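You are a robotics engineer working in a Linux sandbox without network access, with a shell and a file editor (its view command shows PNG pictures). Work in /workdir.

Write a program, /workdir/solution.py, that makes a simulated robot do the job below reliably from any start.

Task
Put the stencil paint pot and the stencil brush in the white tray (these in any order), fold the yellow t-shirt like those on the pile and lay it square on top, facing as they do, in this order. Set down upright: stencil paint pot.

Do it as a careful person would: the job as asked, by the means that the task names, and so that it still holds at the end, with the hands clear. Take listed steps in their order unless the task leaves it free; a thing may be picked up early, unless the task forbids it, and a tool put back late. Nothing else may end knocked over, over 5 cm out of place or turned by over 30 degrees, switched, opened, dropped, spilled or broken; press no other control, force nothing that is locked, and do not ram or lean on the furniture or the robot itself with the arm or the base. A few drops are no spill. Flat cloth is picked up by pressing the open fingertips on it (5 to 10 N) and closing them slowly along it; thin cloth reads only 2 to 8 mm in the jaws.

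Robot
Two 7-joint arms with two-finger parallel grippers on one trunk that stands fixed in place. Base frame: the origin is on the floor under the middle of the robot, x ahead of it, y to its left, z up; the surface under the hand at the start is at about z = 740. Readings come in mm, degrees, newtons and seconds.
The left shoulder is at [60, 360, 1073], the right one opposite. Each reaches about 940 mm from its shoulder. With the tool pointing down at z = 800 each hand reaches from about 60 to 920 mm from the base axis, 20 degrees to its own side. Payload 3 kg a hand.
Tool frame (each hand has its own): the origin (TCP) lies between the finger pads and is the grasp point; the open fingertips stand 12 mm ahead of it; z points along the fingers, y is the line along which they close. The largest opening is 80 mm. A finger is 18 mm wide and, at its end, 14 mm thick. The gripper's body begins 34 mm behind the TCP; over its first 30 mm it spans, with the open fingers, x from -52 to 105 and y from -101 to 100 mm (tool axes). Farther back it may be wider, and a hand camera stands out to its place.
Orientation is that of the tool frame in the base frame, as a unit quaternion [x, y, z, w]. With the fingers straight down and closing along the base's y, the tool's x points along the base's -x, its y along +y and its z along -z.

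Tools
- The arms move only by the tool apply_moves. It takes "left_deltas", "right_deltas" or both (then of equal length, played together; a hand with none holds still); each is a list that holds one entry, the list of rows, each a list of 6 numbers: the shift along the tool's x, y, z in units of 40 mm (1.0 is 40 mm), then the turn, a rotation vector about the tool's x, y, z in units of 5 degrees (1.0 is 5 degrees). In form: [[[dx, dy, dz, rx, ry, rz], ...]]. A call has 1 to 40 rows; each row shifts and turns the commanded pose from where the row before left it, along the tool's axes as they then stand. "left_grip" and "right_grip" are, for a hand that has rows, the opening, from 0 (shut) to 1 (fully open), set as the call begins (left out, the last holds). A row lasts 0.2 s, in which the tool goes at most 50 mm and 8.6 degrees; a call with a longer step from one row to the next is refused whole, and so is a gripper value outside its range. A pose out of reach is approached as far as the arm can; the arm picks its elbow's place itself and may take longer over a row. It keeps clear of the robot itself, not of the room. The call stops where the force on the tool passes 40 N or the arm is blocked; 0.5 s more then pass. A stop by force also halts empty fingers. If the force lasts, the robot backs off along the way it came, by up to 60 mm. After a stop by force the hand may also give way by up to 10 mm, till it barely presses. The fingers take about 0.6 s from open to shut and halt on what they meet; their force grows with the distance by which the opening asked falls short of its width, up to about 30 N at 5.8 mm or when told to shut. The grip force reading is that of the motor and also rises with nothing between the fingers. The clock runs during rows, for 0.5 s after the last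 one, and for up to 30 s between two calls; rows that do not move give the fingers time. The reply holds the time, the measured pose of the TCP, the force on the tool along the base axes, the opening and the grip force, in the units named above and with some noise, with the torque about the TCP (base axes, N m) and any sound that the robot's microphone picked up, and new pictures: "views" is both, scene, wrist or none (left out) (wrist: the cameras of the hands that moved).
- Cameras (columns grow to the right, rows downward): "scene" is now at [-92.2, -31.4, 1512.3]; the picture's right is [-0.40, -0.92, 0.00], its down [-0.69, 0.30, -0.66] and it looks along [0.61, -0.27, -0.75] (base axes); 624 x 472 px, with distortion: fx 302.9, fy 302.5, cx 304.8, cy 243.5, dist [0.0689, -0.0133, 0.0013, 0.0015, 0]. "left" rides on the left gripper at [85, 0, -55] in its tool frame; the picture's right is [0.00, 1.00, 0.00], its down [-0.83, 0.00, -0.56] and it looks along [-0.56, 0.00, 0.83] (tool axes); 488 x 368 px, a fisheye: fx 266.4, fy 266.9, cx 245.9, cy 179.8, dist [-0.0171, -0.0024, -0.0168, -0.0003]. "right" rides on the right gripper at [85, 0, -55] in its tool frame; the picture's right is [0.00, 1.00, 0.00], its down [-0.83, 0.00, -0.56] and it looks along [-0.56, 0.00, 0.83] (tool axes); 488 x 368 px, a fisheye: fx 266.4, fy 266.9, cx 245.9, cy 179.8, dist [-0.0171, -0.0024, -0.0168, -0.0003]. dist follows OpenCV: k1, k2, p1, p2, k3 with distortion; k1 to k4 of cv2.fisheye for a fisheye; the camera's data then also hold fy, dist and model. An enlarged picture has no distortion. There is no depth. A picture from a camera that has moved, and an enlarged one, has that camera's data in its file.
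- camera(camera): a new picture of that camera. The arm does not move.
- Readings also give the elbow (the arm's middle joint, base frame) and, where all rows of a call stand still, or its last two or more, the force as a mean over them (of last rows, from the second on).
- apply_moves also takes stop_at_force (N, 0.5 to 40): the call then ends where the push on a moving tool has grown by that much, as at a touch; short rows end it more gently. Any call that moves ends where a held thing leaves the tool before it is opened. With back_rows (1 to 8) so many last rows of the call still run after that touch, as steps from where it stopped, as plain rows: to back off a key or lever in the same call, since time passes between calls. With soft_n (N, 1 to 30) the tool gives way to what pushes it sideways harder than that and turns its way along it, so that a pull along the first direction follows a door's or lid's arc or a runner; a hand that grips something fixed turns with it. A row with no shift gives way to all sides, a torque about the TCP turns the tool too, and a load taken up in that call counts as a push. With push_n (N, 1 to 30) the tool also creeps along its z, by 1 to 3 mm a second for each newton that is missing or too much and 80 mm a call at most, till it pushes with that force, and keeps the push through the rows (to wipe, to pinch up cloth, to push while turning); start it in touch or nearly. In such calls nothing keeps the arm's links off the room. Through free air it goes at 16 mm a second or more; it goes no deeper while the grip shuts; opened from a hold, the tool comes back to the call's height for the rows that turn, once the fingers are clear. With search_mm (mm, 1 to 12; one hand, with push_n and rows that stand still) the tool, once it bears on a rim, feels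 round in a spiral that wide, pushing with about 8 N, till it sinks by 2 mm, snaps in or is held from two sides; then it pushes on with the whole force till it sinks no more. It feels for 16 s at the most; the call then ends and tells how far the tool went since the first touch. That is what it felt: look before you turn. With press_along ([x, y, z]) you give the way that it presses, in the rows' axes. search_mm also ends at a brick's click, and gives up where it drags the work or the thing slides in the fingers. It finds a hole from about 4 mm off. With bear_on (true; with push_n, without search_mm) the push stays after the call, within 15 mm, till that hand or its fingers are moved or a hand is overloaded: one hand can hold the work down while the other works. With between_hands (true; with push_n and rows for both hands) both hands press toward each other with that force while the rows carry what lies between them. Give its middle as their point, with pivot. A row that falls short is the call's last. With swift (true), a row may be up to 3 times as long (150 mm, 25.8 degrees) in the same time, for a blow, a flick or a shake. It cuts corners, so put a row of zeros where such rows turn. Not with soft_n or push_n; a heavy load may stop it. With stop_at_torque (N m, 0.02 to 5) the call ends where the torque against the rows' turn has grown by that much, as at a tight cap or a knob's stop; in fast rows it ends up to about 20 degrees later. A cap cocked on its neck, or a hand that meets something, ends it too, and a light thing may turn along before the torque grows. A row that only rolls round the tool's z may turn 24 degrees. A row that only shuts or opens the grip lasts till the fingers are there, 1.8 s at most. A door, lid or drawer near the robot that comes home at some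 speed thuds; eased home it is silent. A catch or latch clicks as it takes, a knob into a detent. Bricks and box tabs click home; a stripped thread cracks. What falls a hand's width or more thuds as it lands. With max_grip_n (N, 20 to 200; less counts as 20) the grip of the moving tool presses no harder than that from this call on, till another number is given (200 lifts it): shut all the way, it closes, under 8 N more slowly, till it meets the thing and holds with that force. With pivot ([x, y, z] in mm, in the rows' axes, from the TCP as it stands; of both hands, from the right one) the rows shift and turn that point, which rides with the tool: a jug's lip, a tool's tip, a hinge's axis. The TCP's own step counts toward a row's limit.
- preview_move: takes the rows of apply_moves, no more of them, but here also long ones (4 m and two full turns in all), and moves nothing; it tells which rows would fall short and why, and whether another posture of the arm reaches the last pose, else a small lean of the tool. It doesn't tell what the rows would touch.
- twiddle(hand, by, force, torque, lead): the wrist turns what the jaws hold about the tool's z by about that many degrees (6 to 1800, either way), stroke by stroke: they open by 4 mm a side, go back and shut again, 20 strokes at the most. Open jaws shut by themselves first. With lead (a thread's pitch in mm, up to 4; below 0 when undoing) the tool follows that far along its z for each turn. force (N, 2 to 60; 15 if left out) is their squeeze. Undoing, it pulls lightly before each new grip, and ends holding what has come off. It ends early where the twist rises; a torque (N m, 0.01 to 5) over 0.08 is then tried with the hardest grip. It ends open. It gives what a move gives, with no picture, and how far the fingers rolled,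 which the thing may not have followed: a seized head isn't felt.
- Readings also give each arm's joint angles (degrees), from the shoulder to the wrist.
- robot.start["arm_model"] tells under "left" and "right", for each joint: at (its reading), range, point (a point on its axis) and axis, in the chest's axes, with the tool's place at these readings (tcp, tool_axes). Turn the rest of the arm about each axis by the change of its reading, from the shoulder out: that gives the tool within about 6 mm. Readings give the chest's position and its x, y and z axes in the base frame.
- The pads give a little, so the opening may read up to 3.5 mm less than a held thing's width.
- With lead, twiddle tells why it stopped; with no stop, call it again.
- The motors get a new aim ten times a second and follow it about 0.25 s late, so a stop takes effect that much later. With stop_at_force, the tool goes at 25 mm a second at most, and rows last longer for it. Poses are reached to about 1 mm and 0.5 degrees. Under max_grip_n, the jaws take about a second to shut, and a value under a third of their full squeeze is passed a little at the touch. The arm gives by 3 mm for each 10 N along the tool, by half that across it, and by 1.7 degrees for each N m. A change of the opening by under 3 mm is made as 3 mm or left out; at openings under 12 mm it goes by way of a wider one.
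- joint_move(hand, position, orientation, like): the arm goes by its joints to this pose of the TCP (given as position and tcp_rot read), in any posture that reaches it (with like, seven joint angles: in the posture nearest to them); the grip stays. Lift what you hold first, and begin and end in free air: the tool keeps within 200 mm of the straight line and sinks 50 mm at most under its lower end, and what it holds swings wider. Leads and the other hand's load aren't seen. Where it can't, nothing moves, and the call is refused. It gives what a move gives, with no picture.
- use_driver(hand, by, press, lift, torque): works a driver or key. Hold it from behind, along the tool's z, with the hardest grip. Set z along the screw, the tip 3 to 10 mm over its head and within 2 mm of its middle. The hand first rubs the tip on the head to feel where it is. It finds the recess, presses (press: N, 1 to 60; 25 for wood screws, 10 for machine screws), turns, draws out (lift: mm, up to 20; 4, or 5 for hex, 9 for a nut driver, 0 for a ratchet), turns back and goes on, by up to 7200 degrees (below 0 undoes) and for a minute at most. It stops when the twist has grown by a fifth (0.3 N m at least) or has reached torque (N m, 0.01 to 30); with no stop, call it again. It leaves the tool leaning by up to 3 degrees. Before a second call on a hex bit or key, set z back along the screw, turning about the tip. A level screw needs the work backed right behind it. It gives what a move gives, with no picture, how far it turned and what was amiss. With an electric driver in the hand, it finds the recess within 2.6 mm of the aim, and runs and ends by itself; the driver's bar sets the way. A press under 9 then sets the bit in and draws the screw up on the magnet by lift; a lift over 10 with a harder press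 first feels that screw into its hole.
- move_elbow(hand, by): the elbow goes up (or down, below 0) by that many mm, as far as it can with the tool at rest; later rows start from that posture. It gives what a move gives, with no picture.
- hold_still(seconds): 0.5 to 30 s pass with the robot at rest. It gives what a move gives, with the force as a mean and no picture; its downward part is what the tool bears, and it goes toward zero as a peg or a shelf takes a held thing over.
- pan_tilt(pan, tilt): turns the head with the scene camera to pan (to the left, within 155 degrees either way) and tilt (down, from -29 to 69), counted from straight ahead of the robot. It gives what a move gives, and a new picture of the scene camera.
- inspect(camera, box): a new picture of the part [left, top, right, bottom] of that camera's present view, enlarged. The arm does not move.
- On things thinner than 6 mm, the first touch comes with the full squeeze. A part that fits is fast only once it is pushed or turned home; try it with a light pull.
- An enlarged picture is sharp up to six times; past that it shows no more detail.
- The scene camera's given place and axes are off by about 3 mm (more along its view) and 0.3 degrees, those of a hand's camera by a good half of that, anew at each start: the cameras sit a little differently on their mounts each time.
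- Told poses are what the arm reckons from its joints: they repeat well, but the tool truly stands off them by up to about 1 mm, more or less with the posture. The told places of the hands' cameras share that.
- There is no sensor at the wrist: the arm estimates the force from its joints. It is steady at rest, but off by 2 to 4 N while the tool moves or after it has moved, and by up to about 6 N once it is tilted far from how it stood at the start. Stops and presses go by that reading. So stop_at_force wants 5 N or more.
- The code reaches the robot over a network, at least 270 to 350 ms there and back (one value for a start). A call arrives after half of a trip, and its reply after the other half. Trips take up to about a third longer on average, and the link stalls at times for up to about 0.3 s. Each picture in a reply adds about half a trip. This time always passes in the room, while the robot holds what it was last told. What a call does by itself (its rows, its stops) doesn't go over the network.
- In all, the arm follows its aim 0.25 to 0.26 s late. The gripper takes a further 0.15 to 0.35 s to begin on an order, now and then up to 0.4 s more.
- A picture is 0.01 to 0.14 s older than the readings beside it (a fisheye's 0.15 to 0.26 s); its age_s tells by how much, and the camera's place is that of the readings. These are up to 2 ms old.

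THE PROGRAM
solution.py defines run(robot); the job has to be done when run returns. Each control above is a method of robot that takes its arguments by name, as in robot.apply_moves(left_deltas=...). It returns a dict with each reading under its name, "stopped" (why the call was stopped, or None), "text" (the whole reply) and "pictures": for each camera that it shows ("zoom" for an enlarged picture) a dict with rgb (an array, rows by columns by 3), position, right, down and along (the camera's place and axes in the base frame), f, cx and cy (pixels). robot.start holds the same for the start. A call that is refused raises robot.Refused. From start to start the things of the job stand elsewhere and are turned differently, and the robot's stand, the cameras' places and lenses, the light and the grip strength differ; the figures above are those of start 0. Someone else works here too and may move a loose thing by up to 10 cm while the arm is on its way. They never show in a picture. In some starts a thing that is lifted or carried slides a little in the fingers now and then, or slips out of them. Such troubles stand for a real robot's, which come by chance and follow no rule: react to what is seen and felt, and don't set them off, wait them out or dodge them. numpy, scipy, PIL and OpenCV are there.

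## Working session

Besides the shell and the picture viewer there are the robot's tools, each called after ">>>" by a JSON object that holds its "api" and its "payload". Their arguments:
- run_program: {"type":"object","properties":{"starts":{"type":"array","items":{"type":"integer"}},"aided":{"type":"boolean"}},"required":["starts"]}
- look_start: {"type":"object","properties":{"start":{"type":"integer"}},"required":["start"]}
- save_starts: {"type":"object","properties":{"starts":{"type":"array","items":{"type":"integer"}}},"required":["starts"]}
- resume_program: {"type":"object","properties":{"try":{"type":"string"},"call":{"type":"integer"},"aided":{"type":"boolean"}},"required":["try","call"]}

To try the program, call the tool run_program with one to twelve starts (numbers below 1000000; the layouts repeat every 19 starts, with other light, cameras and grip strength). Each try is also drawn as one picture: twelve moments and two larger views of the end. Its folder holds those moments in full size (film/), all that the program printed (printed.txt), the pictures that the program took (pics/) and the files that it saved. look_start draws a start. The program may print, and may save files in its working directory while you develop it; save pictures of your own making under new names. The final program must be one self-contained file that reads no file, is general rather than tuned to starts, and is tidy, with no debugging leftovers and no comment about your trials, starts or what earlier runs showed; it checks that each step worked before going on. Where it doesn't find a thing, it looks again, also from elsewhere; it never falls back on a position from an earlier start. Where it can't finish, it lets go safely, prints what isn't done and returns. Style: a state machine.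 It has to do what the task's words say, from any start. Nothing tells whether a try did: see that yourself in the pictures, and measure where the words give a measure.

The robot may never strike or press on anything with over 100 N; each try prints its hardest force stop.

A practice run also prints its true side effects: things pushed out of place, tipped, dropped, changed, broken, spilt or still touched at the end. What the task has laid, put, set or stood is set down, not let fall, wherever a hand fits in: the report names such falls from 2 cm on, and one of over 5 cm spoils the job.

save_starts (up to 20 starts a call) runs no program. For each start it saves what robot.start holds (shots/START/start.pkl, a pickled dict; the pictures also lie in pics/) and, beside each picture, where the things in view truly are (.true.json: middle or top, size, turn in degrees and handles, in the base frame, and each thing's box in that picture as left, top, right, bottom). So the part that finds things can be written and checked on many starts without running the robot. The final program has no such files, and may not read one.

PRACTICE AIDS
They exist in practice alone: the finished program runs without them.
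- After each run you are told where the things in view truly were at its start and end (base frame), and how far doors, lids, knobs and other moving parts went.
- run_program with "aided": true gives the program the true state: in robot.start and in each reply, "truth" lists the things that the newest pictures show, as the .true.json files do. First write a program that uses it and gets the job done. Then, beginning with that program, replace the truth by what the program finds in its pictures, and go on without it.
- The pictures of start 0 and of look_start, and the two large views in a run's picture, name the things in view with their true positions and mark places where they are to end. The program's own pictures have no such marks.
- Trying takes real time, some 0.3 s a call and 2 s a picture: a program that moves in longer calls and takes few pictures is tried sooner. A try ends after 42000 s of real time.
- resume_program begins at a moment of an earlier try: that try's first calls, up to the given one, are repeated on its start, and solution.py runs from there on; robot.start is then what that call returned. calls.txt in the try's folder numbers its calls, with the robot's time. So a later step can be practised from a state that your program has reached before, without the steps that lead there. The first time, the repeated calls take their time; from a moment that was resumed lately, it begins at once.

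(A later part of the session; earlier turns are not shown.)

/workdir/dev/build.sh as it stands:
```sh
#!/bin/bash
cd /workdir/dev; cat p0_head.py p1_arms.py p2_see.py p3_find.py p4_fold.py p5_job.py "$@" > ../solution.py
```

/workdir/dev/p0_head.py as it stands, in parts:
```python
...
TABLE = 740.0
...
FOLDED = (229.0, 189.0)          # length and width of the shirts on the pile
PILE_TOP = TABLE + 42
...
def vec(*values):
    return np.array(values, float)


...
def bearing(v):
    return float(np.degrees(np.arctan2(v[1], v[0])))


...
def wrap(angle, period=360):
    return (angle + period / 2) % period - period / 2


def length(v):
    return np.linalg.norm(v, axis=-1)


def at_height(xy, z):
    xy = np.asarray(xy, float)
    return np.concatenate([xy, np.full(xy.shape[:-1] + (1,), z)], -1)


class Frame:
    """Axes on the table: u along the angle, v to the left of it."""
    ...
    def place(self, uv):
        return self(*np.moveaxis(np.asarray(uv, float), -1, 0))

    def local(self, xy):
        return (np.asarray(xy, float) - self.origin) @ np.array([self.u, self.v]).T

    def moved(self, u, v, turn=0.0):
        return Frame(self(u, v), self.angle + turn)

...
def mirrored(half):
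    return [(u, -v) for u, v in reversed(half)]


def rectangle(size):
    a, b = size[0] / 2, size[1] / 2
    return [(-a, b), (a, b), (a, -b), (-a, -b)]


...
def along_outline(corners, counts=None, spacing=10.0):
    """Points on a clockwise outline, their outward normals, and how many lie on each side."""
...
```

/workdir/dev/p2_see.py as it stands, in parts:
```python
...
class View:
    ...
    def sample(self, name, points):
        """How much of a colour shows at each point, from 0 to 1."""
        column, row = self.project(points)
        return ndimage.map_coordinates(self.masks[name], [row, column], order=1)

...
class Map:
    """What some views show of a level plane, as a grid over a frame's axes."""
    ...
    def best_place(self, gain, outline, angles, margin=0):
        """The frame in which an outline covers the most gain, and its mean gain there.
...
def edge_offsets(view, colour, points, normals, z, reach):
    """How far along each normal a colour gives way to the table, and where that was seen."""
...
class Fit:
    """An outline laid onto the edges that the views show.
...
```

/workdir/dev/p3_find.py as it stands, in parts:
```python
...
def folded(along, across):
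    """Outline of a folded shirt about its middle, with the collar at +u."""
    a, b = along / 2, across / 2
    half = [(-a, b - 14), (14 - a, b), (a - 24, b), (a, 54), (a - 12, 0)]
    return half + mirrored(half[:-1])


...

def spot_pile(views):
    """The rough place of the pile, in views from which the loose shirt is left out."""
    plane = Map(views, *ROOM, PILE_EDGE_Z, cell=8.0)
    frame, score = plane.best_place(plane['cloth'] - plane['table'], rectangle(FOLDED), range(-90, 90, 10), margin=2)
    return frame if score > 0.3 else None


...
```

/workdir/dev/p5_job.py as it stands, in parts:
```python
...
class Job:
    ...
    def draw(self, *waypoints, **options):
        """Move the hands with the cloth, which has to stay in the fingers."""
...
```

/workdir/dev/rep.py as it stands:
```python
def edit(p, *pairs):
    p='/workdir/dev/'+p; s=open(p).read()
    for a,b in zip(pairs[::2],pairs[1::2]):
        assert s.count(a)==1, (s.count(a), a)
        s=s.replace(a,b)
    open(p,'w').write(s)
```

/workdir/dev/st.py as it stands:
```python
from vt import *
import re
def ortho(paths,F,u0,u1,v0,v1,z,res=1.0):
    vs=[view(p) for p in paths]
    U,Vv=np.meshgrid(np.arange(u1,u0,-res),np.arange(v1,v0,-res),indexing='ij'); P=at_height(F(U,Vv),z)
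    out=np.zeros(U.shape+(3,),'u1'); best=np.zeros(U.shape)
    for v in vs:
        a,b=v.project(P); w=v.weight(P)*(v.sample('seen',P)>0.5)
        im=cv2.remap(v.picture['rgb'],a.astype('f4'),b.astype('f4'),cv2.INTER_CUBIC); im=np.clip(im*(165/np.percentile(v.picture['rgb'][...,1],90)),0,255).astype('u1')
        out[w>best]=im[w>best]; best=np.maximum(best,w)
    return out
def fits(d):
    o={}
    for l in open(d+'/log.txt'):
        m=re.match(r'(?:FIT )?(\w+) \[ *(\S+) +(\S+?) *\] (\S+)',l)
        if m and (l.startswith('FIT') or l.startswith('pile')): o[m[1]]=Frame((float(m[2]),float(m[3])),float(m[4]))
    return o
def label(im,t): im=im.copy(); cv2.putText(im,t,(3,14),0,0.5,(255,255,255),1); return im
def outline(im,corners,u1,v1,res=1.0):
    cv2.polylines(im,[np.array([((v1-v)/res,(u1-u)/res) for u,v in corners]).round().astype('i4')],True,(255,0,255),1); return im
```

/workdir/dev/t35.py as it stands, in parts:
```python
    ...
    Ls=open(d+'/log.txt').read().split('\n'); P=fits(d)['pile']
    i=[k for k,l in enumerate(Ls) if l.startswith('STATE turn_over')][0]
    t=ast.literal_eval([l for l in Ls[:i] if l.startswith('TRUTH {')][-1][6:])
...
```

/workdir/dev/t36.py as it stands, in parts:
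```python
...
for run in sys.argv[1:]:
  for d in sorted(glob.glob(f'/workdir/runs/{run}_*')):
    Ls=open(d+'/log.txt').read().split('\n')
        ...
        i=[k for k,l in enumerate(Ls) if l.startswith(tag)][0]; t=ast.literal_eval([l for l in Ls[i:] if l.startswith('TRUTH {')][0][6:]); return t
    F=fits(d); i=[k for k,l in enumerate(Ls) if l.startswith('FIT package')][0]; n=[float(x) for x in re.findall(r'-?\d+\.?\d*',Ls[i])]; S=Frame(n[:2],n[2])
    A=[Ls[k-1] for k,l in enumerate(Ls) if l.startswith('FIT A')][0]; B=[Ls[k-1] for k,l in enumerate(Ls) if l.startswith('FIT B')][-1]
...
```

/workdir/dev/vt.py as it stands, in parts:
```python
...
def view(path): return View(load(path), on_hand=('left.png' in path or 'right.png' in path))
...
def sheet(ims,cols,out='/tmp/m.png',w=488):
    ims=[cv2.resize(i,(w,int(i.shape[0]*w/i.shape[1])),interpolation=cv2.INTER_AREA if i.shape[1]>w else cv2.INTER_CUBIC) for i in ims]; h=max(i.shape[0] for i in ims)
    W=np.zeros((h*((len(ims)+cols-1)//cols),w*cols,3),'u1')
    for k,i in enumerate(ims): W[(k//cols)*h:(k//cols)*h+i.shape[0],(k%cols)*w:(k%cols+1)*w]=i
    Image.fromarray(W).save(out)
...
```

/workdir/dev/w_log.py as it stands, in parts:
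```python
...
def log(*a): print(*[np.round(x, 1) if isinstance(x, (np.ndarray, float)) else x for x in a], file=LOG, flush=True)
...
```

View /tmp/m027.png

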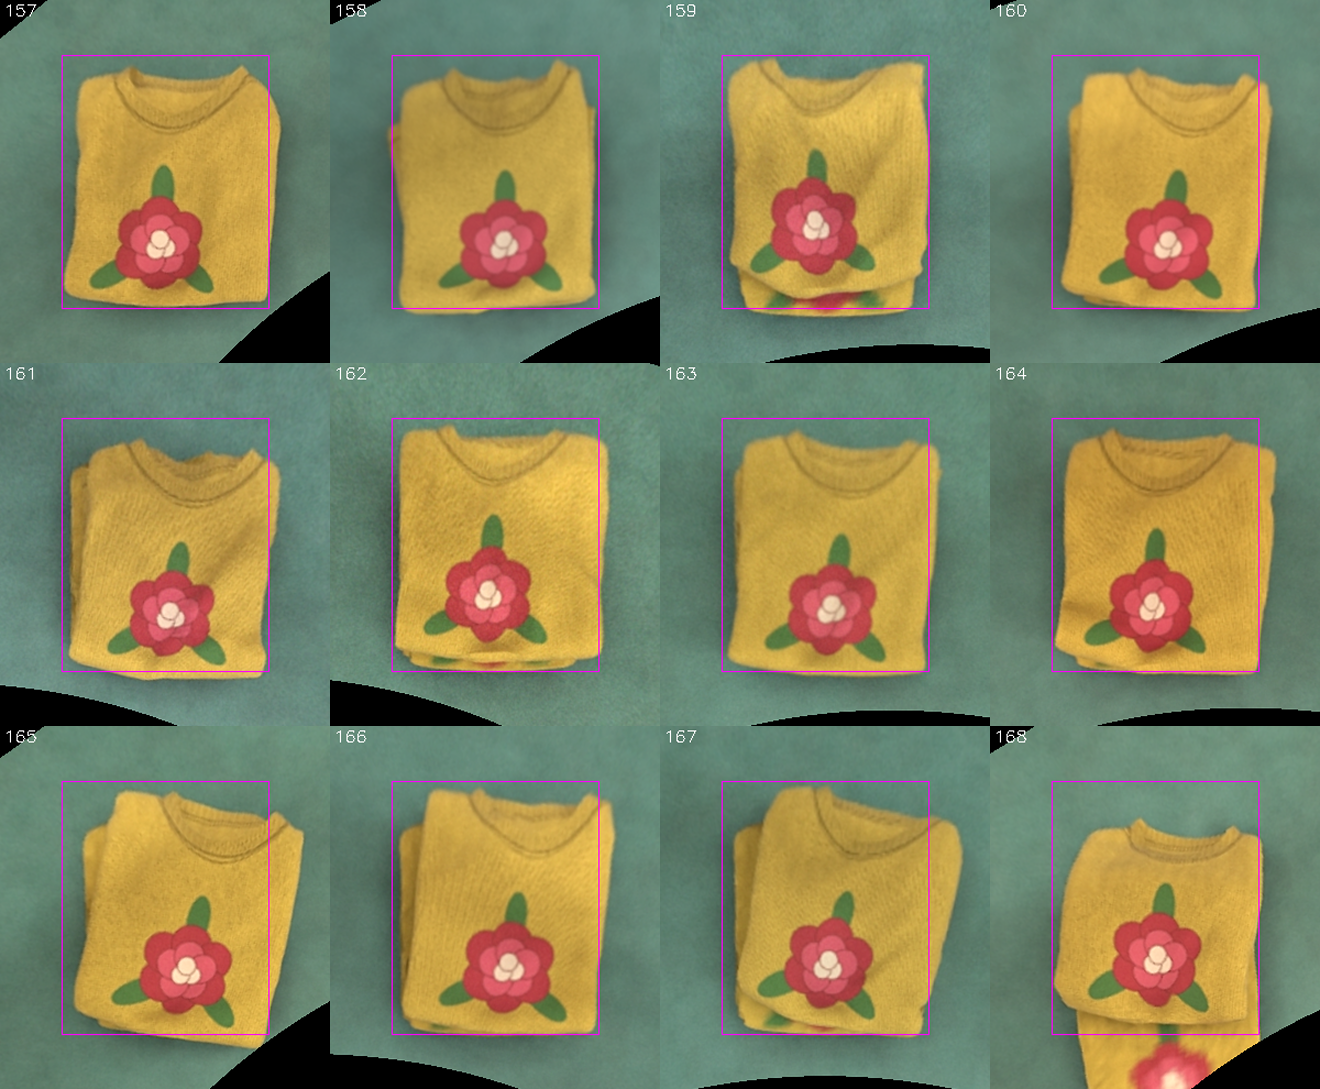

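```bash
cd /workdir/dev; cat > t37.py <<'EOF'
# fit the trailing model to the NECK tracks
from st import *
from scipy.interpolate import CubicSpline
import sys,ast
D=[]
for run in sys.argv[1:]:
  for d in sorted(glob.glob(f'/workdir/runs/{run}_*')):
    Ls=open(d+'/log.txt').read().split('\n')
    N=[(l.split()[1],[float(x) for x in re.findall(r'-?\d+\.?\d*',l.split('hand')[1])]) for l in Ls if l.startswith('NECK')]
    N=[(int(a),b) for a,b in N if a.isdigit()]
    if not N: continue
    i=[k for k,l in enumerate(Ls) if l.startswith('STATE turn_over')][0]
    t=ast.literal_eval([l for l in Ls[:i] if l.startswith('TRUTH {')][-1][6:])
    f=[l for l in Ls[:i] if l.startswith('   fit') and '[]' not in l][-1]; n=[float(x) for x in re.findall(r'-?\d+\.?\d*',f)]; S=Frame(n[:2],n[2])
    D.append((d[-3:],N,S.local(t['neck'][:2])[1]))
def sim(N,L,th0,i0):
    s=-np.array([a for a,_ in N],float); H=CubicSpline(s,[b[:2] for _,b in N]); th=th0; out=[th]
    for a,b in zip(s[i0:],s[i0+1:]):
        P=H(np.linspace(a,b,30))
        for p,q in zip(P,P[1:]): th+=np.degrees(length(q-p)*np.sin(np.radians(bearing(q-p)-th))/L)
        out.append(th)
    return np.array(out)
def ang(N,k): return np.array([wrap(bearing(vec(*b[:2])-b[k:k+2])+90)-90 for _,b in N])
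for name,k in (('neck',6),('centre',4)):
  for L in (70,80,90,100,110,120,135):
    R=[];ds=[]
    for nm,N,off in D:
        i0=[a for a,_ in N].index(13); o=ang(N,k)[i0:]
        r=optimize.least_squares(lambda x: sim(N,L,o[0]-x[0]+x[1],i0)+x[0]-o,[0,0]); R.append(r.fun); ds.append(r.x[0])
    print(name,L,'rms %.1f'%np.sqrt(np.mean(np.square(R))),'mean res',np.mean(R,0).round(1),'delta',np.round(ds))
print('off',np.round([o for _,_,o in D]))
for nm,N,off in D:
    print(nm,'off %3.0f'%off,'neck ang',ang(N,6).round(),'centre ang',ang(N,4).round(),'yaw',np.round([b[3] for _,b in N]))
EOF
python3 t37.py 027
```

```text
neck 70 rms 4.4 mean res [-0.4  1.7 -1.9 -2.9  3.5] delta [ 8. -3. 13. -2.  2.  5.  5.  2.  0. -4. -2.  2.]
neck 80 rms 3.7 mean res [-0.7  2.5 -0.7 -2.8  1.7] delta [ 5. -5. 11. -4.  0.  2.  3. -1. -2. -7. -4. -1.]
neck 90 rms 3.3 mean res [-1.1  3.1  0.4 -2.6  0.2] delta [ 3. -8.  9. -7. -2. -1.  1. -3. -4. -9. -6. -3.]
neck 100 rms 3.1 mean res [-1.5  3.5  1.4 -2.4 -1. ] delta [  1. -11.   6.  -9.  -4.  -3.  -1.  -6.  -7. -12.  -9.  -5.]
neck 110 rms 3.2 mean res [-1.9  3.8  2.2 -2.1 -2.1] delta [ -2. -14.   3. -11.  -6.  -6.  -3.  -8.  -9. -15. -11.  -8.]
neck 120 rms 3.4 mean res [-2.3  4.1  3.  -1.8 -2.9] delta [ -4. -16.   1. -14.  -8.  -9.  -6. -11. -12. -18. -14. -11.]
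neck 135 rms 3.7 mean res [-2.9  4.2  3.9 -1.3 -4. ] delta [ -8. -21.  -4. -18. -11. -14.  -9. -15. -16. -22. -18. -15.]
centre 70 rms 4.3 mean res [ 0.1 -0.4 -1.7 -2.4  4.4] delta [ 8.  2. 10.  1.  7.  4.  9. -1.  4. -2. -1.  6.]
centre 80 rms 3.5 mean res [-0.1  0.4 -0.5 -2.3  2.5] delta [ 6. -1.  8. -1.  6.  1.  7. -3.  1. -5. -3.  4.]
centre 90 rms 2.9 mean res [-0.4  1.   0.5 -2.1  1. ] delta [ 3. -3.  5. -4.  4. -1.  5. -5. -1. -8. -5.  1.]
centre 100 rms 2.6 mean res [-0.7  1.4  1.5 -1.9 -0.2] delta [  1.  -6.   2.  -6.   2.  -4.   3.  -7.  -3. -10.  -7.  -1.]
centre 110 rms 2.6 mean res [-1.1  1.7  2.3 -1.6 -1.3] delta [ -2.  -9.  -0.  -9.   1.  -7.   1.  -9.  -6. -13. -10.  -4.]
centre 120 rms 2.7 mean res [-1.4  1.9  3.  -1.3 -2.2] delta [ -4. -11.  -3. -11.  -1. -11.  -2. -11.  -9. -17. -12.  -7.]
centre 135 rms 3.1 mean res [-2.   2.1  4.  -0.8 -3.2] delta [ -8. -16.  -8. -15.  -4. -16.  -5. -15. -13. -21. -16. -11.]
off [ 9. 18.  2.  9. 10.  3. 11.  3. 13. 14.  9.  9.]
157 off   9 neck ang [ -36. -116. -153. -182. -188. -185.] centre ang [ -41. -114. -151. -182. -187. -185.] yaw [ -25. -104. -138. -166. -178. -180.]
158 off  18 neck ang [ -51. -124. -134. -150. -171. -182.] centre ang [ -52. -121. -128. -146. -167. -178.] yaw [ -33.  -94.  -99. -125. -162. -180.]
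159 off   2 neck ang [ -82. -104. -145. -175. -182. -180.] centre ang [ -82. -104. -146. -178. -185. -184.] yaw [ -84. -107. -140. -167. -178. -180.]
160 off   9 neck ang [ -73. -125. -160. -183. -190. -189.] centre ang [ -71. -123. -155. -180. -188. -187.] yaw [ -56. -106. -139. -166. -178. -180.]
161 off  10 neck ang [-101. -131. -167. -188. -192. -189.] centre ang [ -97. -137. -161. -183. -188. -185.] yaw [ -93. -108. -140. -167. -179. -180.]
162 off   3 neck ang [-100. -109. -147. -175. -183. -183.] centre ang [ -99. -107. -147. -176. -183. -184.] yaw [ -99. -108. -140. -167. -178. -180.]
163 off  11 neck ang [ -93. -124. -157. -184. -191. -188.] centre ang [ -93. -125. -151. -181. -188. -185.] yaw [ -81. -107. -140. -166. -178. -180.]
164 off   3 neck ang [ -78. -112. -153. -172. -184. -183.] centre ang [ -90. -126. -156. -175. -187. -186.] yaw [ -75. -101. -130. -158. -177. -180.]
165 off  13 neck ang [ -53. -123. -146. -174. -193. -195.] centre ang [ -55. -122. -140. -171. -192. -193.] yaw [ -26.  -92. -119. -148. -173. -180.]
166 off  14 neck ang [-107. -118. -160. -185. -189. -191.] centre ang [-100. -112. -155. -182. -189. -189.] yaw [ -96. -108. -140. -167. -178. -180.]
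167 off   9 neck ang [ -95. -120. -150. -176. -194. -195.] centre ang [ -99. -127. -152. -175. -194. -194.] yaw [ -82.  -98. -122. -149. -174. -180.]
168 off   9 neck ang [ -54. -120. -154. -179. -186. -186.] centre ang [ -53. -115. -147. -175. -182. -182.] yaw [ -40. -106. -139. -166. -178. -180.]
```

```bash
cd /workdir/dev; cat >> t37.py <<'EOF'
print()
for L in (60,70,80,90,100,110):
    X=[];Y=[]
    for nm,N,off in D:
        i0=[a for a,_ in N].index(13)
        # start from the hand's yaw less a common lead
        th=sim(N,L,N[i0][1][3]-(10 if N[i0][1][1]<-20 or nm in('165','167') else 3)*(135-L)/35,i0)[-1]
        X.append([1,off,195*np.sin(np.radians(th+180))]); Y.append(N[-1][1][7])
    X=np.array(X);Y=np.array(Y); c=np.linalg.lstsq(X,Y,rcond=None)[0]
    print(L,'pred',X[:,2].round(),'coef',c.round(2),'res',(Y-X@c).round(),'rms %.1f'%(Y-X@c).std())
print(Y.round())
EOF
python3 t37.py 027 | tail -7
```

```text
60 pred [-20. -29. -20.  -9. -18. -12. -18. -10. -33. -10. -33. -10.] coef [-6.12 -1.19  0.4 ] res [  8.  32.  17. -11.  -2.   4.   0.   3. -17. -14. -21.   1.] rms 14.4
70 pred [-22. -20. -22.  -9. -20. -12. -20. -10. -34. -10. -34. -10.] coef [-0.18 -1.2   0.72] res [ 10.  29.  19. -14.  -1.   2.   2.   0. -12. -17. -16.  -1.] rms 13.5
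80 pred [-22.  -9. -23.  -8. -21. -10. -20.  -8. -32.  -9. -33.  -9.] coef [ 2.94 -1.42  0.85] res [ 12.  24.  20. -15.   1.  -1.   4.  -3.  -9. -17. -14.  -2.] rms 12.6
90 pred [-21.   2. -21.  -5. -20.  -7. -19.  -5. -28.  -6. -29.  -6.] coef [ 2.73 -1.69  0.86] res [ 13.  19.  20. -15.   4.  -3.   6.  -5.  -8. -15. -14.  -2.] rms 12.0
100 pred [-18.  14. -19.  -1. -17.  -3. -17.   0. -23.  -2. -24.  -2.] coef [ 0.53 -1.92  0.82] res [ 14.  16.  19. -14.   5.  -3.   8.  -6.  -8. -14. -15.  -2.] rms 11.7
110 pred [-14.  25. -15.   4. -14.   2. -13.   6. -17.   3. -18.   3.] coef [-2.55 -2.09  0.76] res [ 14.  14.  19. -13.   6.  -4.   9.  -7.  -9. -12. -16.  -1.] rms 11.5
[-16.  -7.   0. -32. -28. -10. -26. -10. -52. -41. -51. -19.]
```

```bash
cd /workdir/dev; rm -f /tmp/m.png; cat > t38.py <<'EOF'
from st import *
import sys
run=sys.argv[1]; ims=[]
for k in sys.argv[2:]:
    d=glob.glob(f'/workdir/runs/{run}_start{k}')[0]; P=sorted(glob.glob(d+'/pics/*_right.png'))
    Ls=open(d+'/log.txt').read().split('\n'); F=fits(d)['pile']
    N=[(l.split()[1],[float(x) for x in re.findall(r'-?\d+\.?\d*',l.split('hand')[1])]) for l in Ls if l.startswith('NECK')]
    N=[n for n in N if n[0].isdigit()]
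    for p,(a,b) in list(zip(P[-7:-1],N))[:4]:
        v=view(p); im=draw(v,np.array([[*F(b[6],b[7]),b[8]]]),0,c=(255,0,0)); ims.append(label(im,f'{k} {a}'))
sheet(ims,4,w=400)
EOF
python3 t38.py 027 159 161 166 157
```

```text
(no output)
```

View /tmp/m.png

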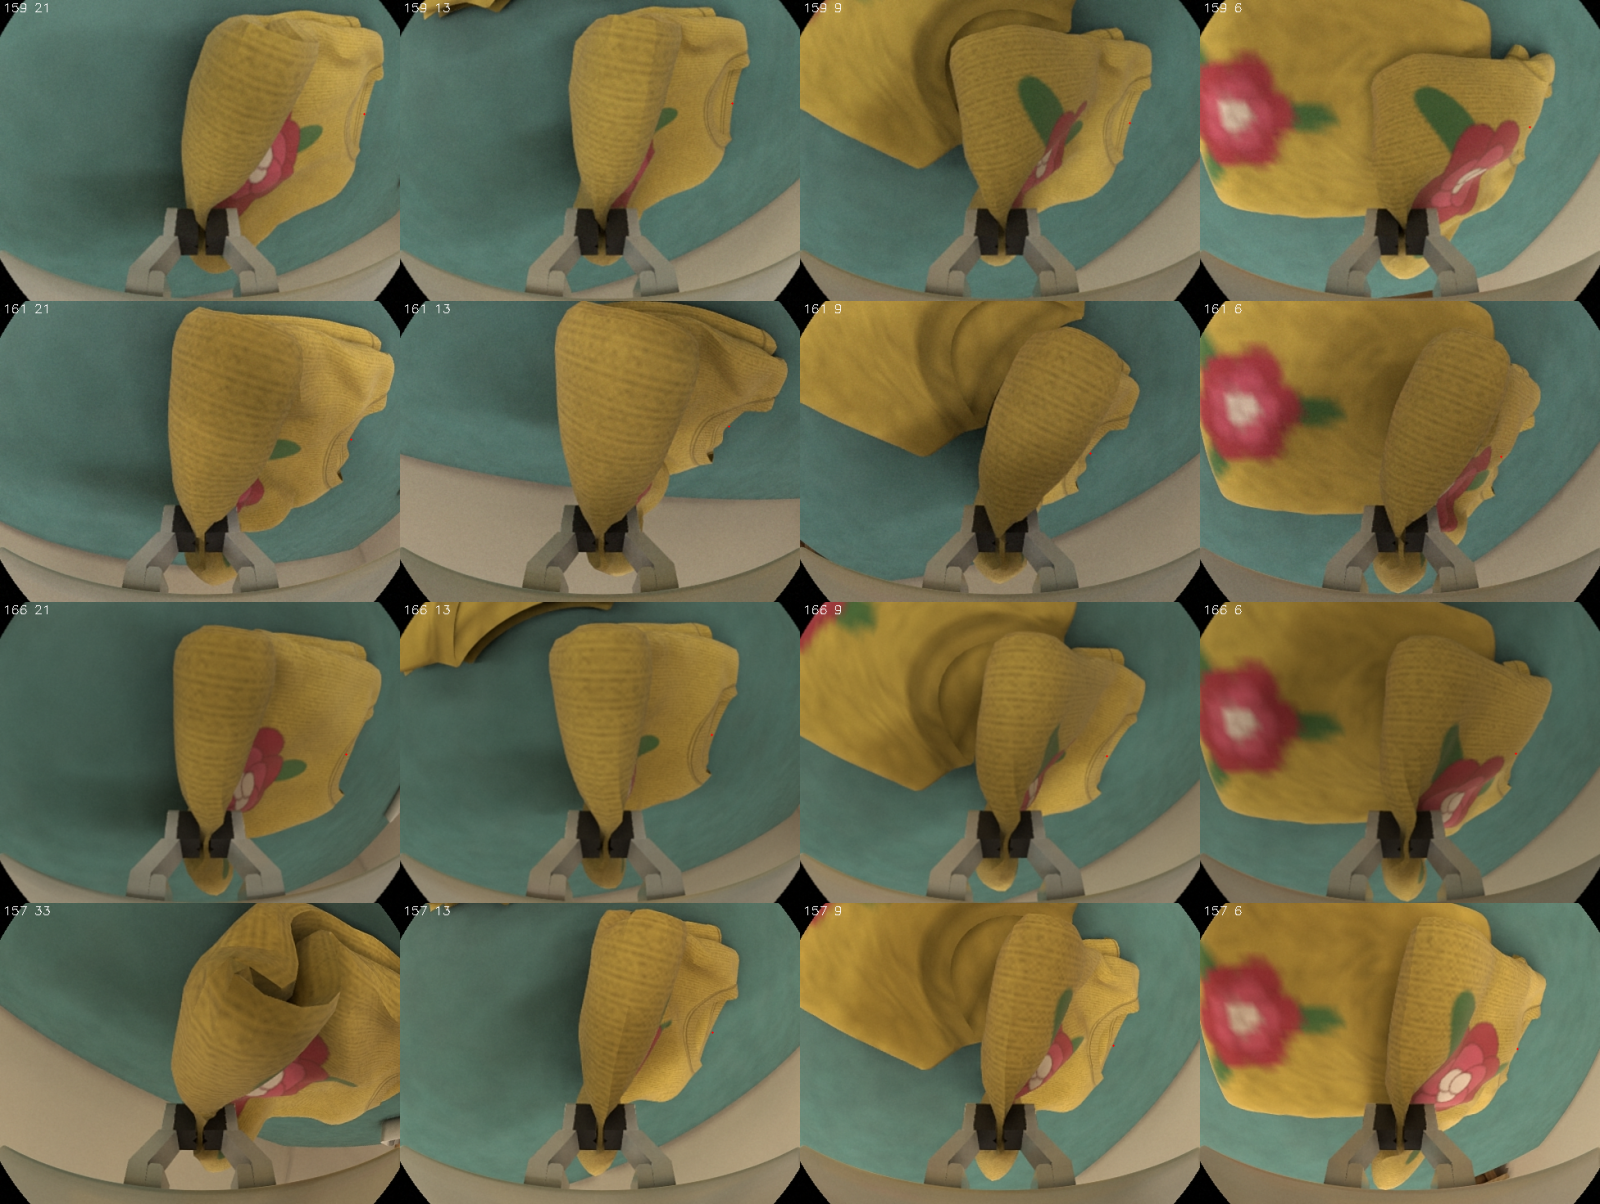

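```bash
cd /workdir/dev; rm -f /tmp/m.png; cat > t39.py <<'EOF'
from st import *
import sys
run=sys.argv[1]; ims=[]; which=[int(x) for x in sys.argv[2].split(',')]
def tail_shape(across=186.): 
    o=folded(229,across); return [(u-114.5+12,v) for u,v in o]
for d in sorted(glob.glob(f'/workdir/runs/{run}_start*')):
    k=d[-3:]; P=sorted(glob.glob(d+'/pics/*_right.png'))
    Ls=open(d+'/log.txt').read().split('\n'); F=fits(d)['pile']
    N=[(l.split()[1],[float(x) for x in re.findall(r'-?\d+\.?\d*',l.split('hand')[1])]) for l in Ls if l.startswith('NECK')]
    N=[n for n in N if n[0].isdigit()]
    for j in which:
        p=P[-7:-1][j]; a,b=N[j]
        H=F.moved(b[0],b[1],b[3]+180)
        im=ortho([p],H,40,280,-170,170,746,res=1.0); n=H.local(F(b[6],b[7]))
        cv2.circle(im,(int(170-n[1]),int(280-n[0])),3,(255,0,0),-1); ims.append(label(im,f'{k} {a} end {N[-1][1][7]:.0f}'))
sheet(ims,4,w=340)
EOF
python3 t39.py 027 1,2
```

```text
(no output)
```

View /tmp/m.png

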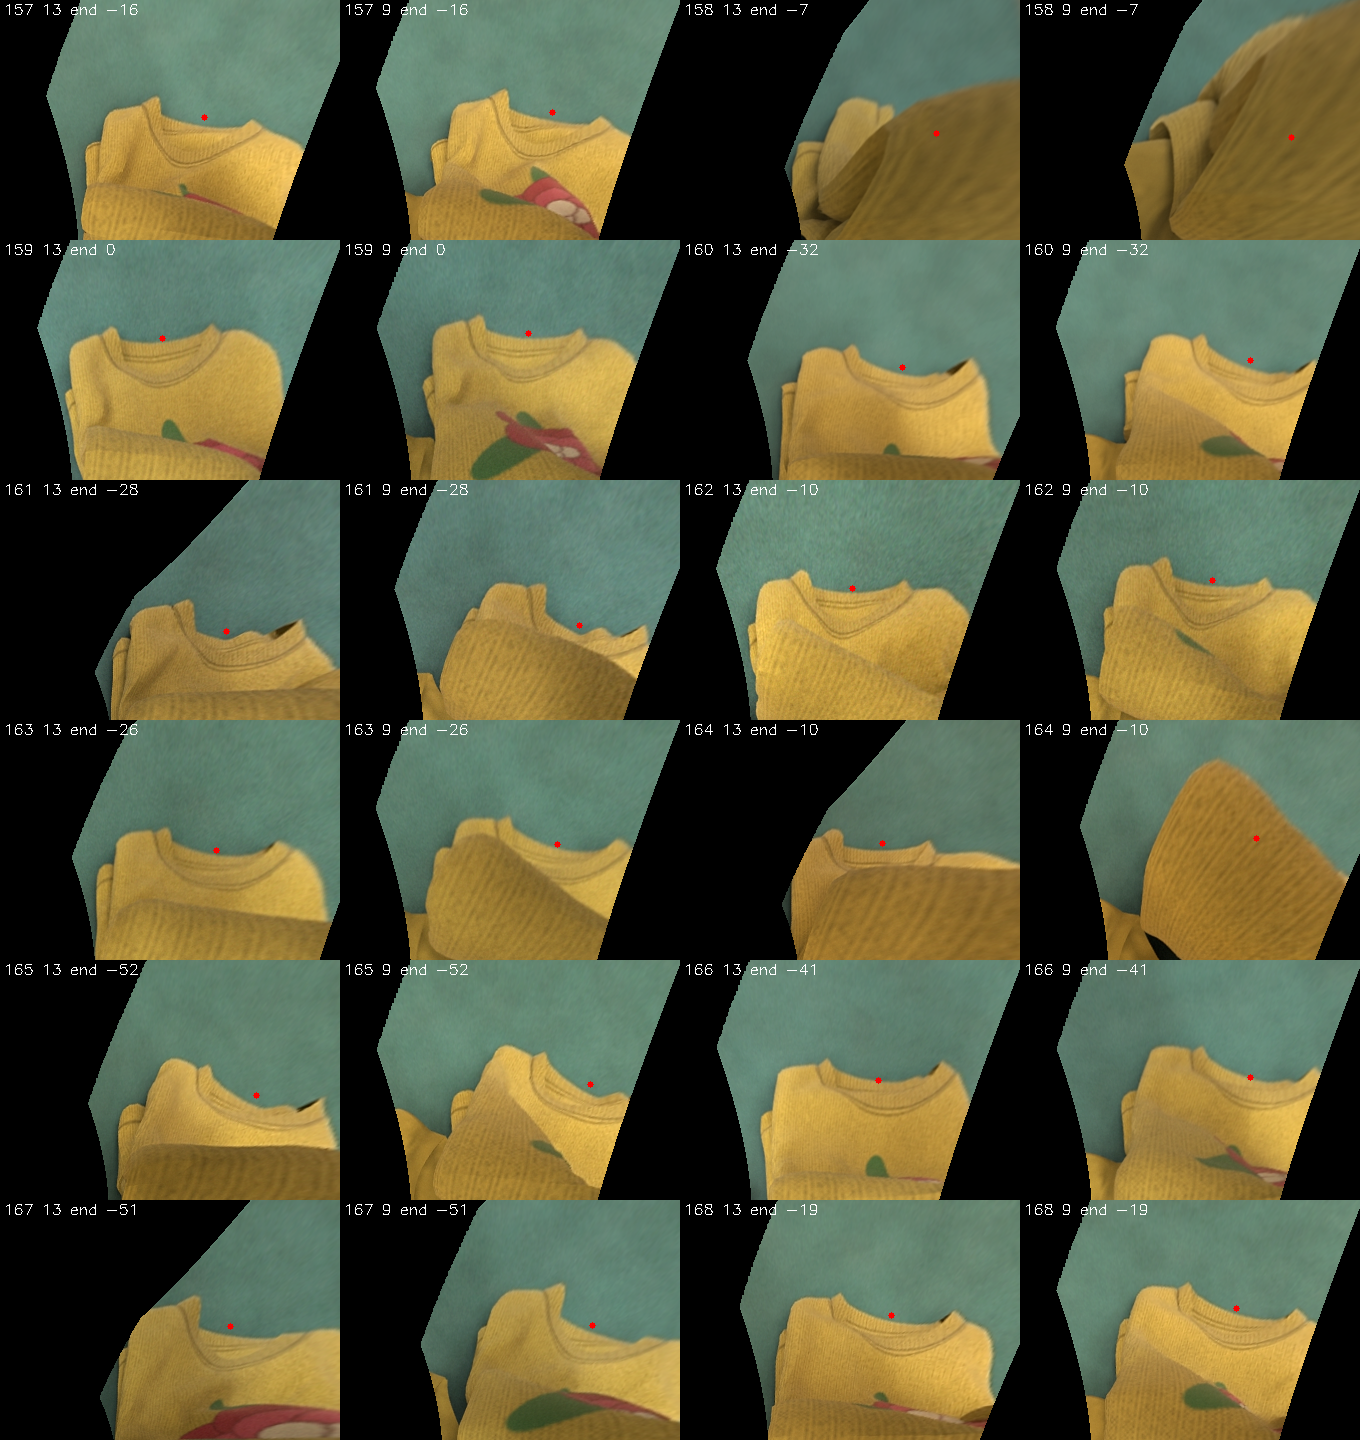

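```bash
cd /workdir/dev; rm -f /tmp/m.png; cat > t40.py <<'EOF'
from st import *
import sys
run=sys.argv[1]; ims=[]
for k in sys.argv[2:]:
    d=glob.glob(f'/workdir/runs/{run}_start{k}')[0]; P=sorted(glob.glob(d+'/pics/*_right.png'))
    Ls=open(d+'/log.txt').read().split('\n'); F=fits(d)['pile']
    N=[(l.split()[1],[float(x) for x in re.findall(r'-?\d+\.?\d*',l.split('hand')[1])]) for l in Ls if l.startswith('NECK')]
    N=[n for n in N if n[0].isdigit()]
    for p,(a,b) in list(zip(P[-7:-1],N))[2:]:
        v=view(p); im=draw(v,along_outline(F.place(rectangle(FOLDED)))[0],PILE_TOP-8); ims.append(label(im,f'{k} {a}'))
sheet(ims,4,w=380)
EOF
python3 t40.py 027 168 159 162 163; ls ../runs/027_start168 ../runs/027_start168/film
```

```text
../runs/027_start168:
calls.txt
film
film.png
log.txt
pics
printed.txt
solution.py

../runs/027_start168/film:
00_0s.png
01_11s.png
02_29s.png
03_48s.png
04_65s.png
05_84s.png
06_107s.png
07_130s.png
08_158s.png
09_186s.png
10_224s.png
11_256s.png
```

View /tmp/m.png

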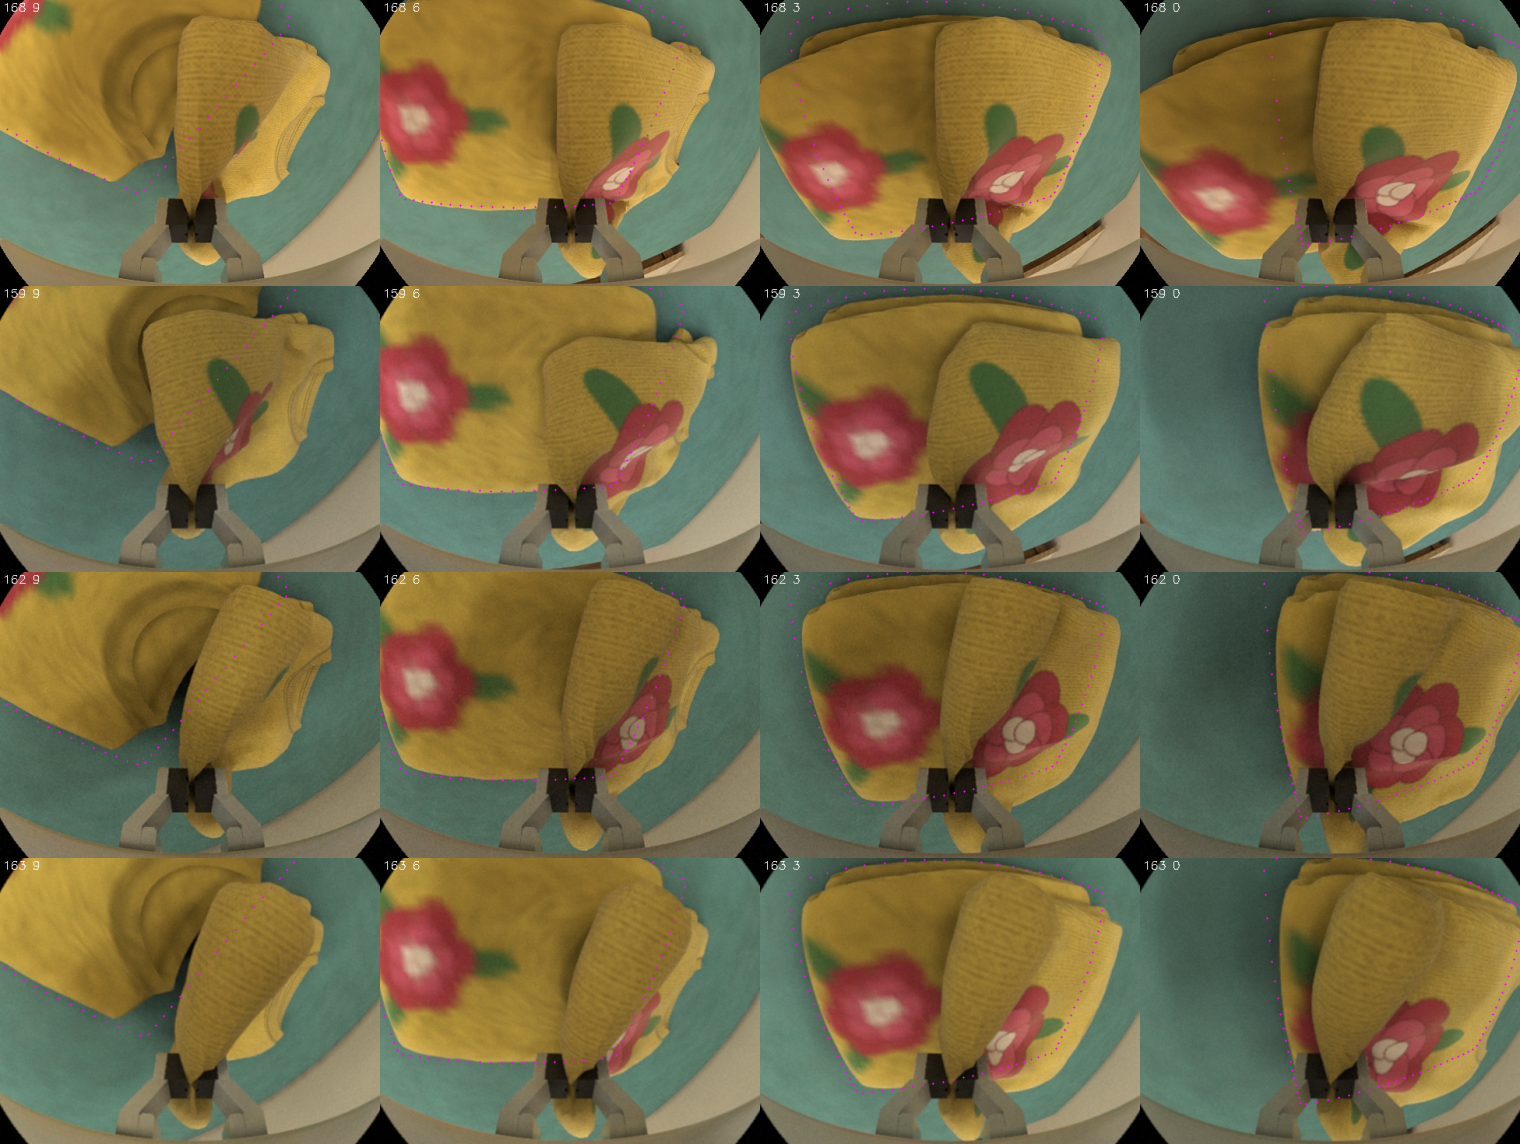

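```bash
cd /workdir/dev; cp p3_find.py old/p3_027.py; cp p4_fold.py old/p4_027.py; cp p5_job.py old/p5_027.py; python3 - <<'EOF'
from rep import edit
edit('p3_find.py', '''def spot_pile(views):''', '''def find_trailing_end(view, hand):
    """The middle of the collar's end of the shirt that a hand draws along its frame's u; or None."""
    end = [(-70, 93), (-14, 93), (10, 54), (-2, 0)]
    end += mirrored(end[:-1])
    plane = Map([view], hand.moved(0, 0, 180), (70, 280), (-190, 190), TABLE + 6, cell=3.0)
    rough, _ = plane.best_place(plane['cloth'] - plane['table'], end, plane.frame.angle + np.arange(-40, 21, 4), margin=4)
    fit = Fit([view], 'cloth', TABLE + 6, rough, lambda: end, reaches=(20, 12, 12))
    return fit


def pile_slide(view, pile):
    """How far the pile's lower edge has come toward -u."""
    points = pile(-FOLDED[0] / 2, np.linspace(0, 60, 13))
    offsets, seen = edge_offsets(view, 'cloth', points, np.tile(-pile.u, (13, 1)), PILE_TOP - 8, 60)
    return np.median(offsets[seen]) if seen.sum() > 3 else 0.0


def spot_pile(views):''')
EOF
cat > t41.py <<'EOF'
from st import *
import sys
run=sys.argv[1]; ims=[]; R={1:[],2:[]}
for d in sorted(glob.glob(f'/workdir/runs/{run}_start*')):
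    k=d[-3:]; P=sorted(glob.glob(d+'/pics/*_right.png'))
    Ls=open(d+'/log.txt').read().split('\n'); F=fits(d)['pile']
    N=[(l.split()[1],[float(x) for x in re.findall(r'-?\d+\.?\d*',l.split('hand')[1])]) for l in Ls if l.startswith('NECK')]
    N=[n for n in N if n[0].isdigit()]; out=[]
    for j in (1,2):
        p=P[-7:-1][j]; a,b=N[j]
        H=F.moved(b[0],b[1],b[3]); f=find_trailing_end(view(p),H); B=H.moved(0,0,180)
        im=ortho([p],B,40,280,-170,170,746,res=1.0); n=B.local(F(b[6],b[7]))
        outline(im,B.local(f.frame.place(f.corners)),280,170)
        cv2.circle(im,(int(170-n[1]),int(280-n[0])),3,(255,0,0),-1); ims.append(label(im,f'{k} {a} end {N[-1][1][7]:.0f} {f.agreement:.2f}'))
        m=F.local(f.frame.origin); out+=[a,'ang %.0f true %.0f dist %.0f turn %.0f agree %.2f |'%(wrap(bearing(vec(*b[:2])-m)+90)-90,wrap(bearing(vec(*b[:2])-b[6:8])+90)-90,length(m-b[:2]),wrap(f.frame.angle-F.angle+180+90)-90,f.agreement)]
    print(k,*out,'end %.0f'%N[-1][1][7],'slide',[pile_slide(view(p),F) for p in P[-4:-1]])
sheet(ims,6,w=260)
EOF
python3 t41.py 027
```

```text
157 13 ang -112 true -116 dist 158 turn -117 agree 0.39 | 9 ang -151 true -153 dist 165 turn -154 agree 0.39 | end -16 slide [0.0, np.float64(-5.0), np.float64(-1.0)]
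158 13 ang -110 true -124 dist 141 turn -101 agree 0.15 | 9 ang -107 true -134 dist 182 turn -76 agree 0.15 | end -7 slide [0.0, np.float64(-4.0), np.float64(-3.0)]
159 13 ang -104 true -104 dist 181 turn -108 agree 0.43 | 9 ang -145 true -145 dist 186 turn -150 agree 0.41 | end 0 slide [0.0, np.float64(5.0), np.float64(8.0)]
160 13 ang -121 true -125 dist 155 turn -123 agree 0.41 | 9 ang -158 true -160 dist 163 turn -163 agree 0.39 | end -32 slide [0.0, np.float64(-4.0), np.float64(-2.0)]
161 13 ang -127 true -131 dist 139 turn -124 agree 0.33 | 9 ang -161 true -167 dist 147 turn -165 agree 0.26 | end -28 slide [0.0, np.float64(-3.0), np.float64(-1.0)]
162 13 ang -108 true -109 dist 170 turn -115 agree 0.43 | 9 ang -147 true -147 dist 178 turn -154 agree 0.43 | end -10 slide [0.0, np.float64(-2.0), np.float64(0.0)]
163 13 ang -129 true -124 dist 157 turn -105 agree 0.41 | 9 ang -152 true -157 dist 160 turn -161 agree 0.39 | end -26 slide [0.0, np.float64(-3.0), np.float64(-2.0)]
164 13 ang -134 true -112 dist 176 turn -107 agree 0.33 | 9 ang -157 true -153 dist 203 turn -177 agree 0.48 | end -10 slide [0.0, np.float64(0.0), np.float64(1.0)]
165 13 ang -109 true -123 dist 144 turn -95 agree 0.26 | 9 ang -133 true -146 dist 151 turn -127 agree 0.20 | end -52 slide [0.0, np.float64(-4.0), np.float64(-3.0)]
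166 13 ang -115 true -118 dist 162 turn -120 agree 0.41 | 9 ang -157 true -160 dist 173 turn -162 agree 0.41 | end -41 slide [0.0, np.float64(-2.0), np.float64(-1.0)]
167 13 ang -132 true -120 dist 172 turn -95 agree 0.41 | 9 ang -149 true -150 dist 170 turn -151 agree 0.39 | end -51 slide [0.0, np.float64(-1.5), np.float64(0.0)]
168 13 ang -118 true -120 dist 164 turn -123 agree 0.41 | 9 ang -152 true -154 dist 173 turn -161 agree 0.41 | end -19 slide [0.0, np.float64(40.0), 0.0]
```

View /tmp/m.png

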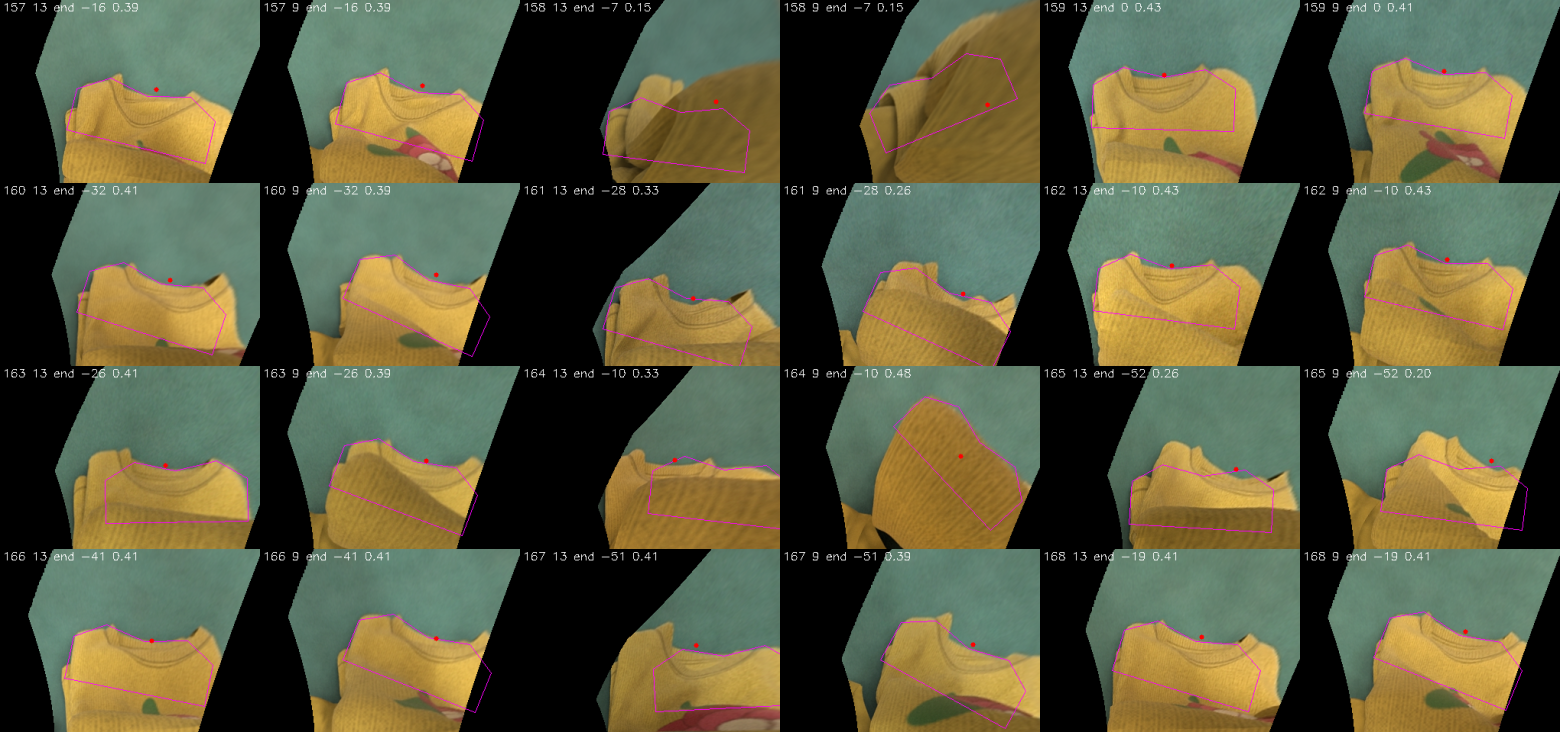

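```bash
cd /workdir/dev; python3 - <<'EOF'
import re
s=open('p3_find.py').read()
i=s.index('def find_trailing_end'); j=s.index('def pile_slide')
s=s[:i]+'''def find_trailing(view, hand):
    """By how much a shirt that is drawn along the hand's u is turned from that, by its collar's end; or None."""
    half = [(-60, 98), (-12, 94), (-2, 66), (10, 52), (-4, 22)]
    points, normals, counts = along_outline(half + mirrored(half), spacing=6)
    points, normals = points[:-counts[-1]], normals[:-counts[-1]]
    turns, distances = np.arange(-40, 21, 1.5), np.arange(130, 200, 3)
    ends = [hand.moved(0, 0, 180 + turn).moved(d, 0, skew) for turn in turns for d in distances for skew in (-10, -4, 2)]
    inner, outer = (at_height([end.place(points + d * normals) for end in ends], TABLE + 9) for d in (-5, 5))
    score = (view.sample('cloth', inner) * view.sample('table', outer)).mean(1)
    return turns[score.argmax() // (3 * len(distances))], score.max(), ends[score.argmax()], points


'''+s[j:]
open('p3_find.py','w').write(s)
EOF
cat > t41.py <<'EOF'
from st import *
import sys
run=sys.argv[1]; ims=[]
for d in sorted(glob.glob(f'/workdir/runs/{run}_start*')):
    k=d[-3:]; P=sorted(glob.glob(d+'/pics/*_right.png'))
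    Ls=open(d+'/log.txt').read().split('\n'); F=fits(d)['pile']
    N=[(l.split()[1],[float(x) for x in re.findall(r'-?\d+\.?\d*',l.split('hand')[1])]) for l in Ls if l.startswith('NECK')]
    N=[n for n in N if n[0].isdigit()]; out=[]
    for j in (1,2):
        p=P[-7:-1][j]; a,b=N[j]
        H=F.moved(b[0],b[1],b[3]); t0=time.time(); turn,sc,f,pts=find_trailing(view(p),H); t0=time.time()-t0; B=H.moved(0,0,180)
        im=ortho([p],B,40,280,-170,170,749,res=1.0); n=B.local(F(b[6],b[7]))
        outline(im,B.local(f.place(pts)),280,170)
        cv2.circle(im,(int(170-n[1]),int(280-n[0])),3,(255,0,0),-1); ims.append(label(im,f'{k} {a} end {N[-1][1][7]:.0f} {sc:.2f}'))
        out+=[a,'ang %.0f true %.0f score %.2f |'%(b[3]+turn,wrap(bearing(vec(*b[:2])-b[6:8])+90)-90,sc)]
    print(k,*out,'end %.0f'%N[-1][1][7],'%.1fs'%t0)
sheet(ims,6,w=260)
EOF
python3 t41.py 027
```

```text
157 13 ang -114 true -116 score 0.61 | 9 ang -152 true -153 score 0.68 | end -16 0.2s
158 13 ang -124 true -124 score 0.28 | 9 ang -125 true -134 score 0.20 | end -7 0.2s
159 13 ang -103 true -104 score 0.67 | 9 ang -145 true -145 score 0.61 | end 0 0.2s
160 13 ang -123 true -125 score 0.69 | 9 ang -158 true -160 score 0.65 | end -32 0.2s
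161 13 ang -133 true -131 score 0.39 | 9 ang -167 true -167 score 0.49 | end -28 0.2s
162 13 ang -107 true -109 score 0.65 | 9 ang -147 true -147 score 0.63 | end -10 0.2s
163 13 ang -121 true -124 score 0.57 | 9 ang -155 true -157 score 0.58 | end -26 0.2s
164 13 ang -109 true -112 score 0.40 | 9 ang -152 true -153 score 0.36 | end -10 0.2s
165 13 ang -120 true -123 score 0.49 | 9 ang -144 true -146 score 0.51 | end -52 0.2s
166 13 ang -116 true -118 score 0.59 | 9 ang -158 true -160 score 0.62 | end -41 0.2s
167 13 ang -119 true -120 score 0.36 | 9 ang -148 true -150 score 0.48 | end -51 0.2s
168 13 ang -119 true -120 score 0.68 | 9 ang -152 true -154 score 0.62 | end -19 0.2s
```

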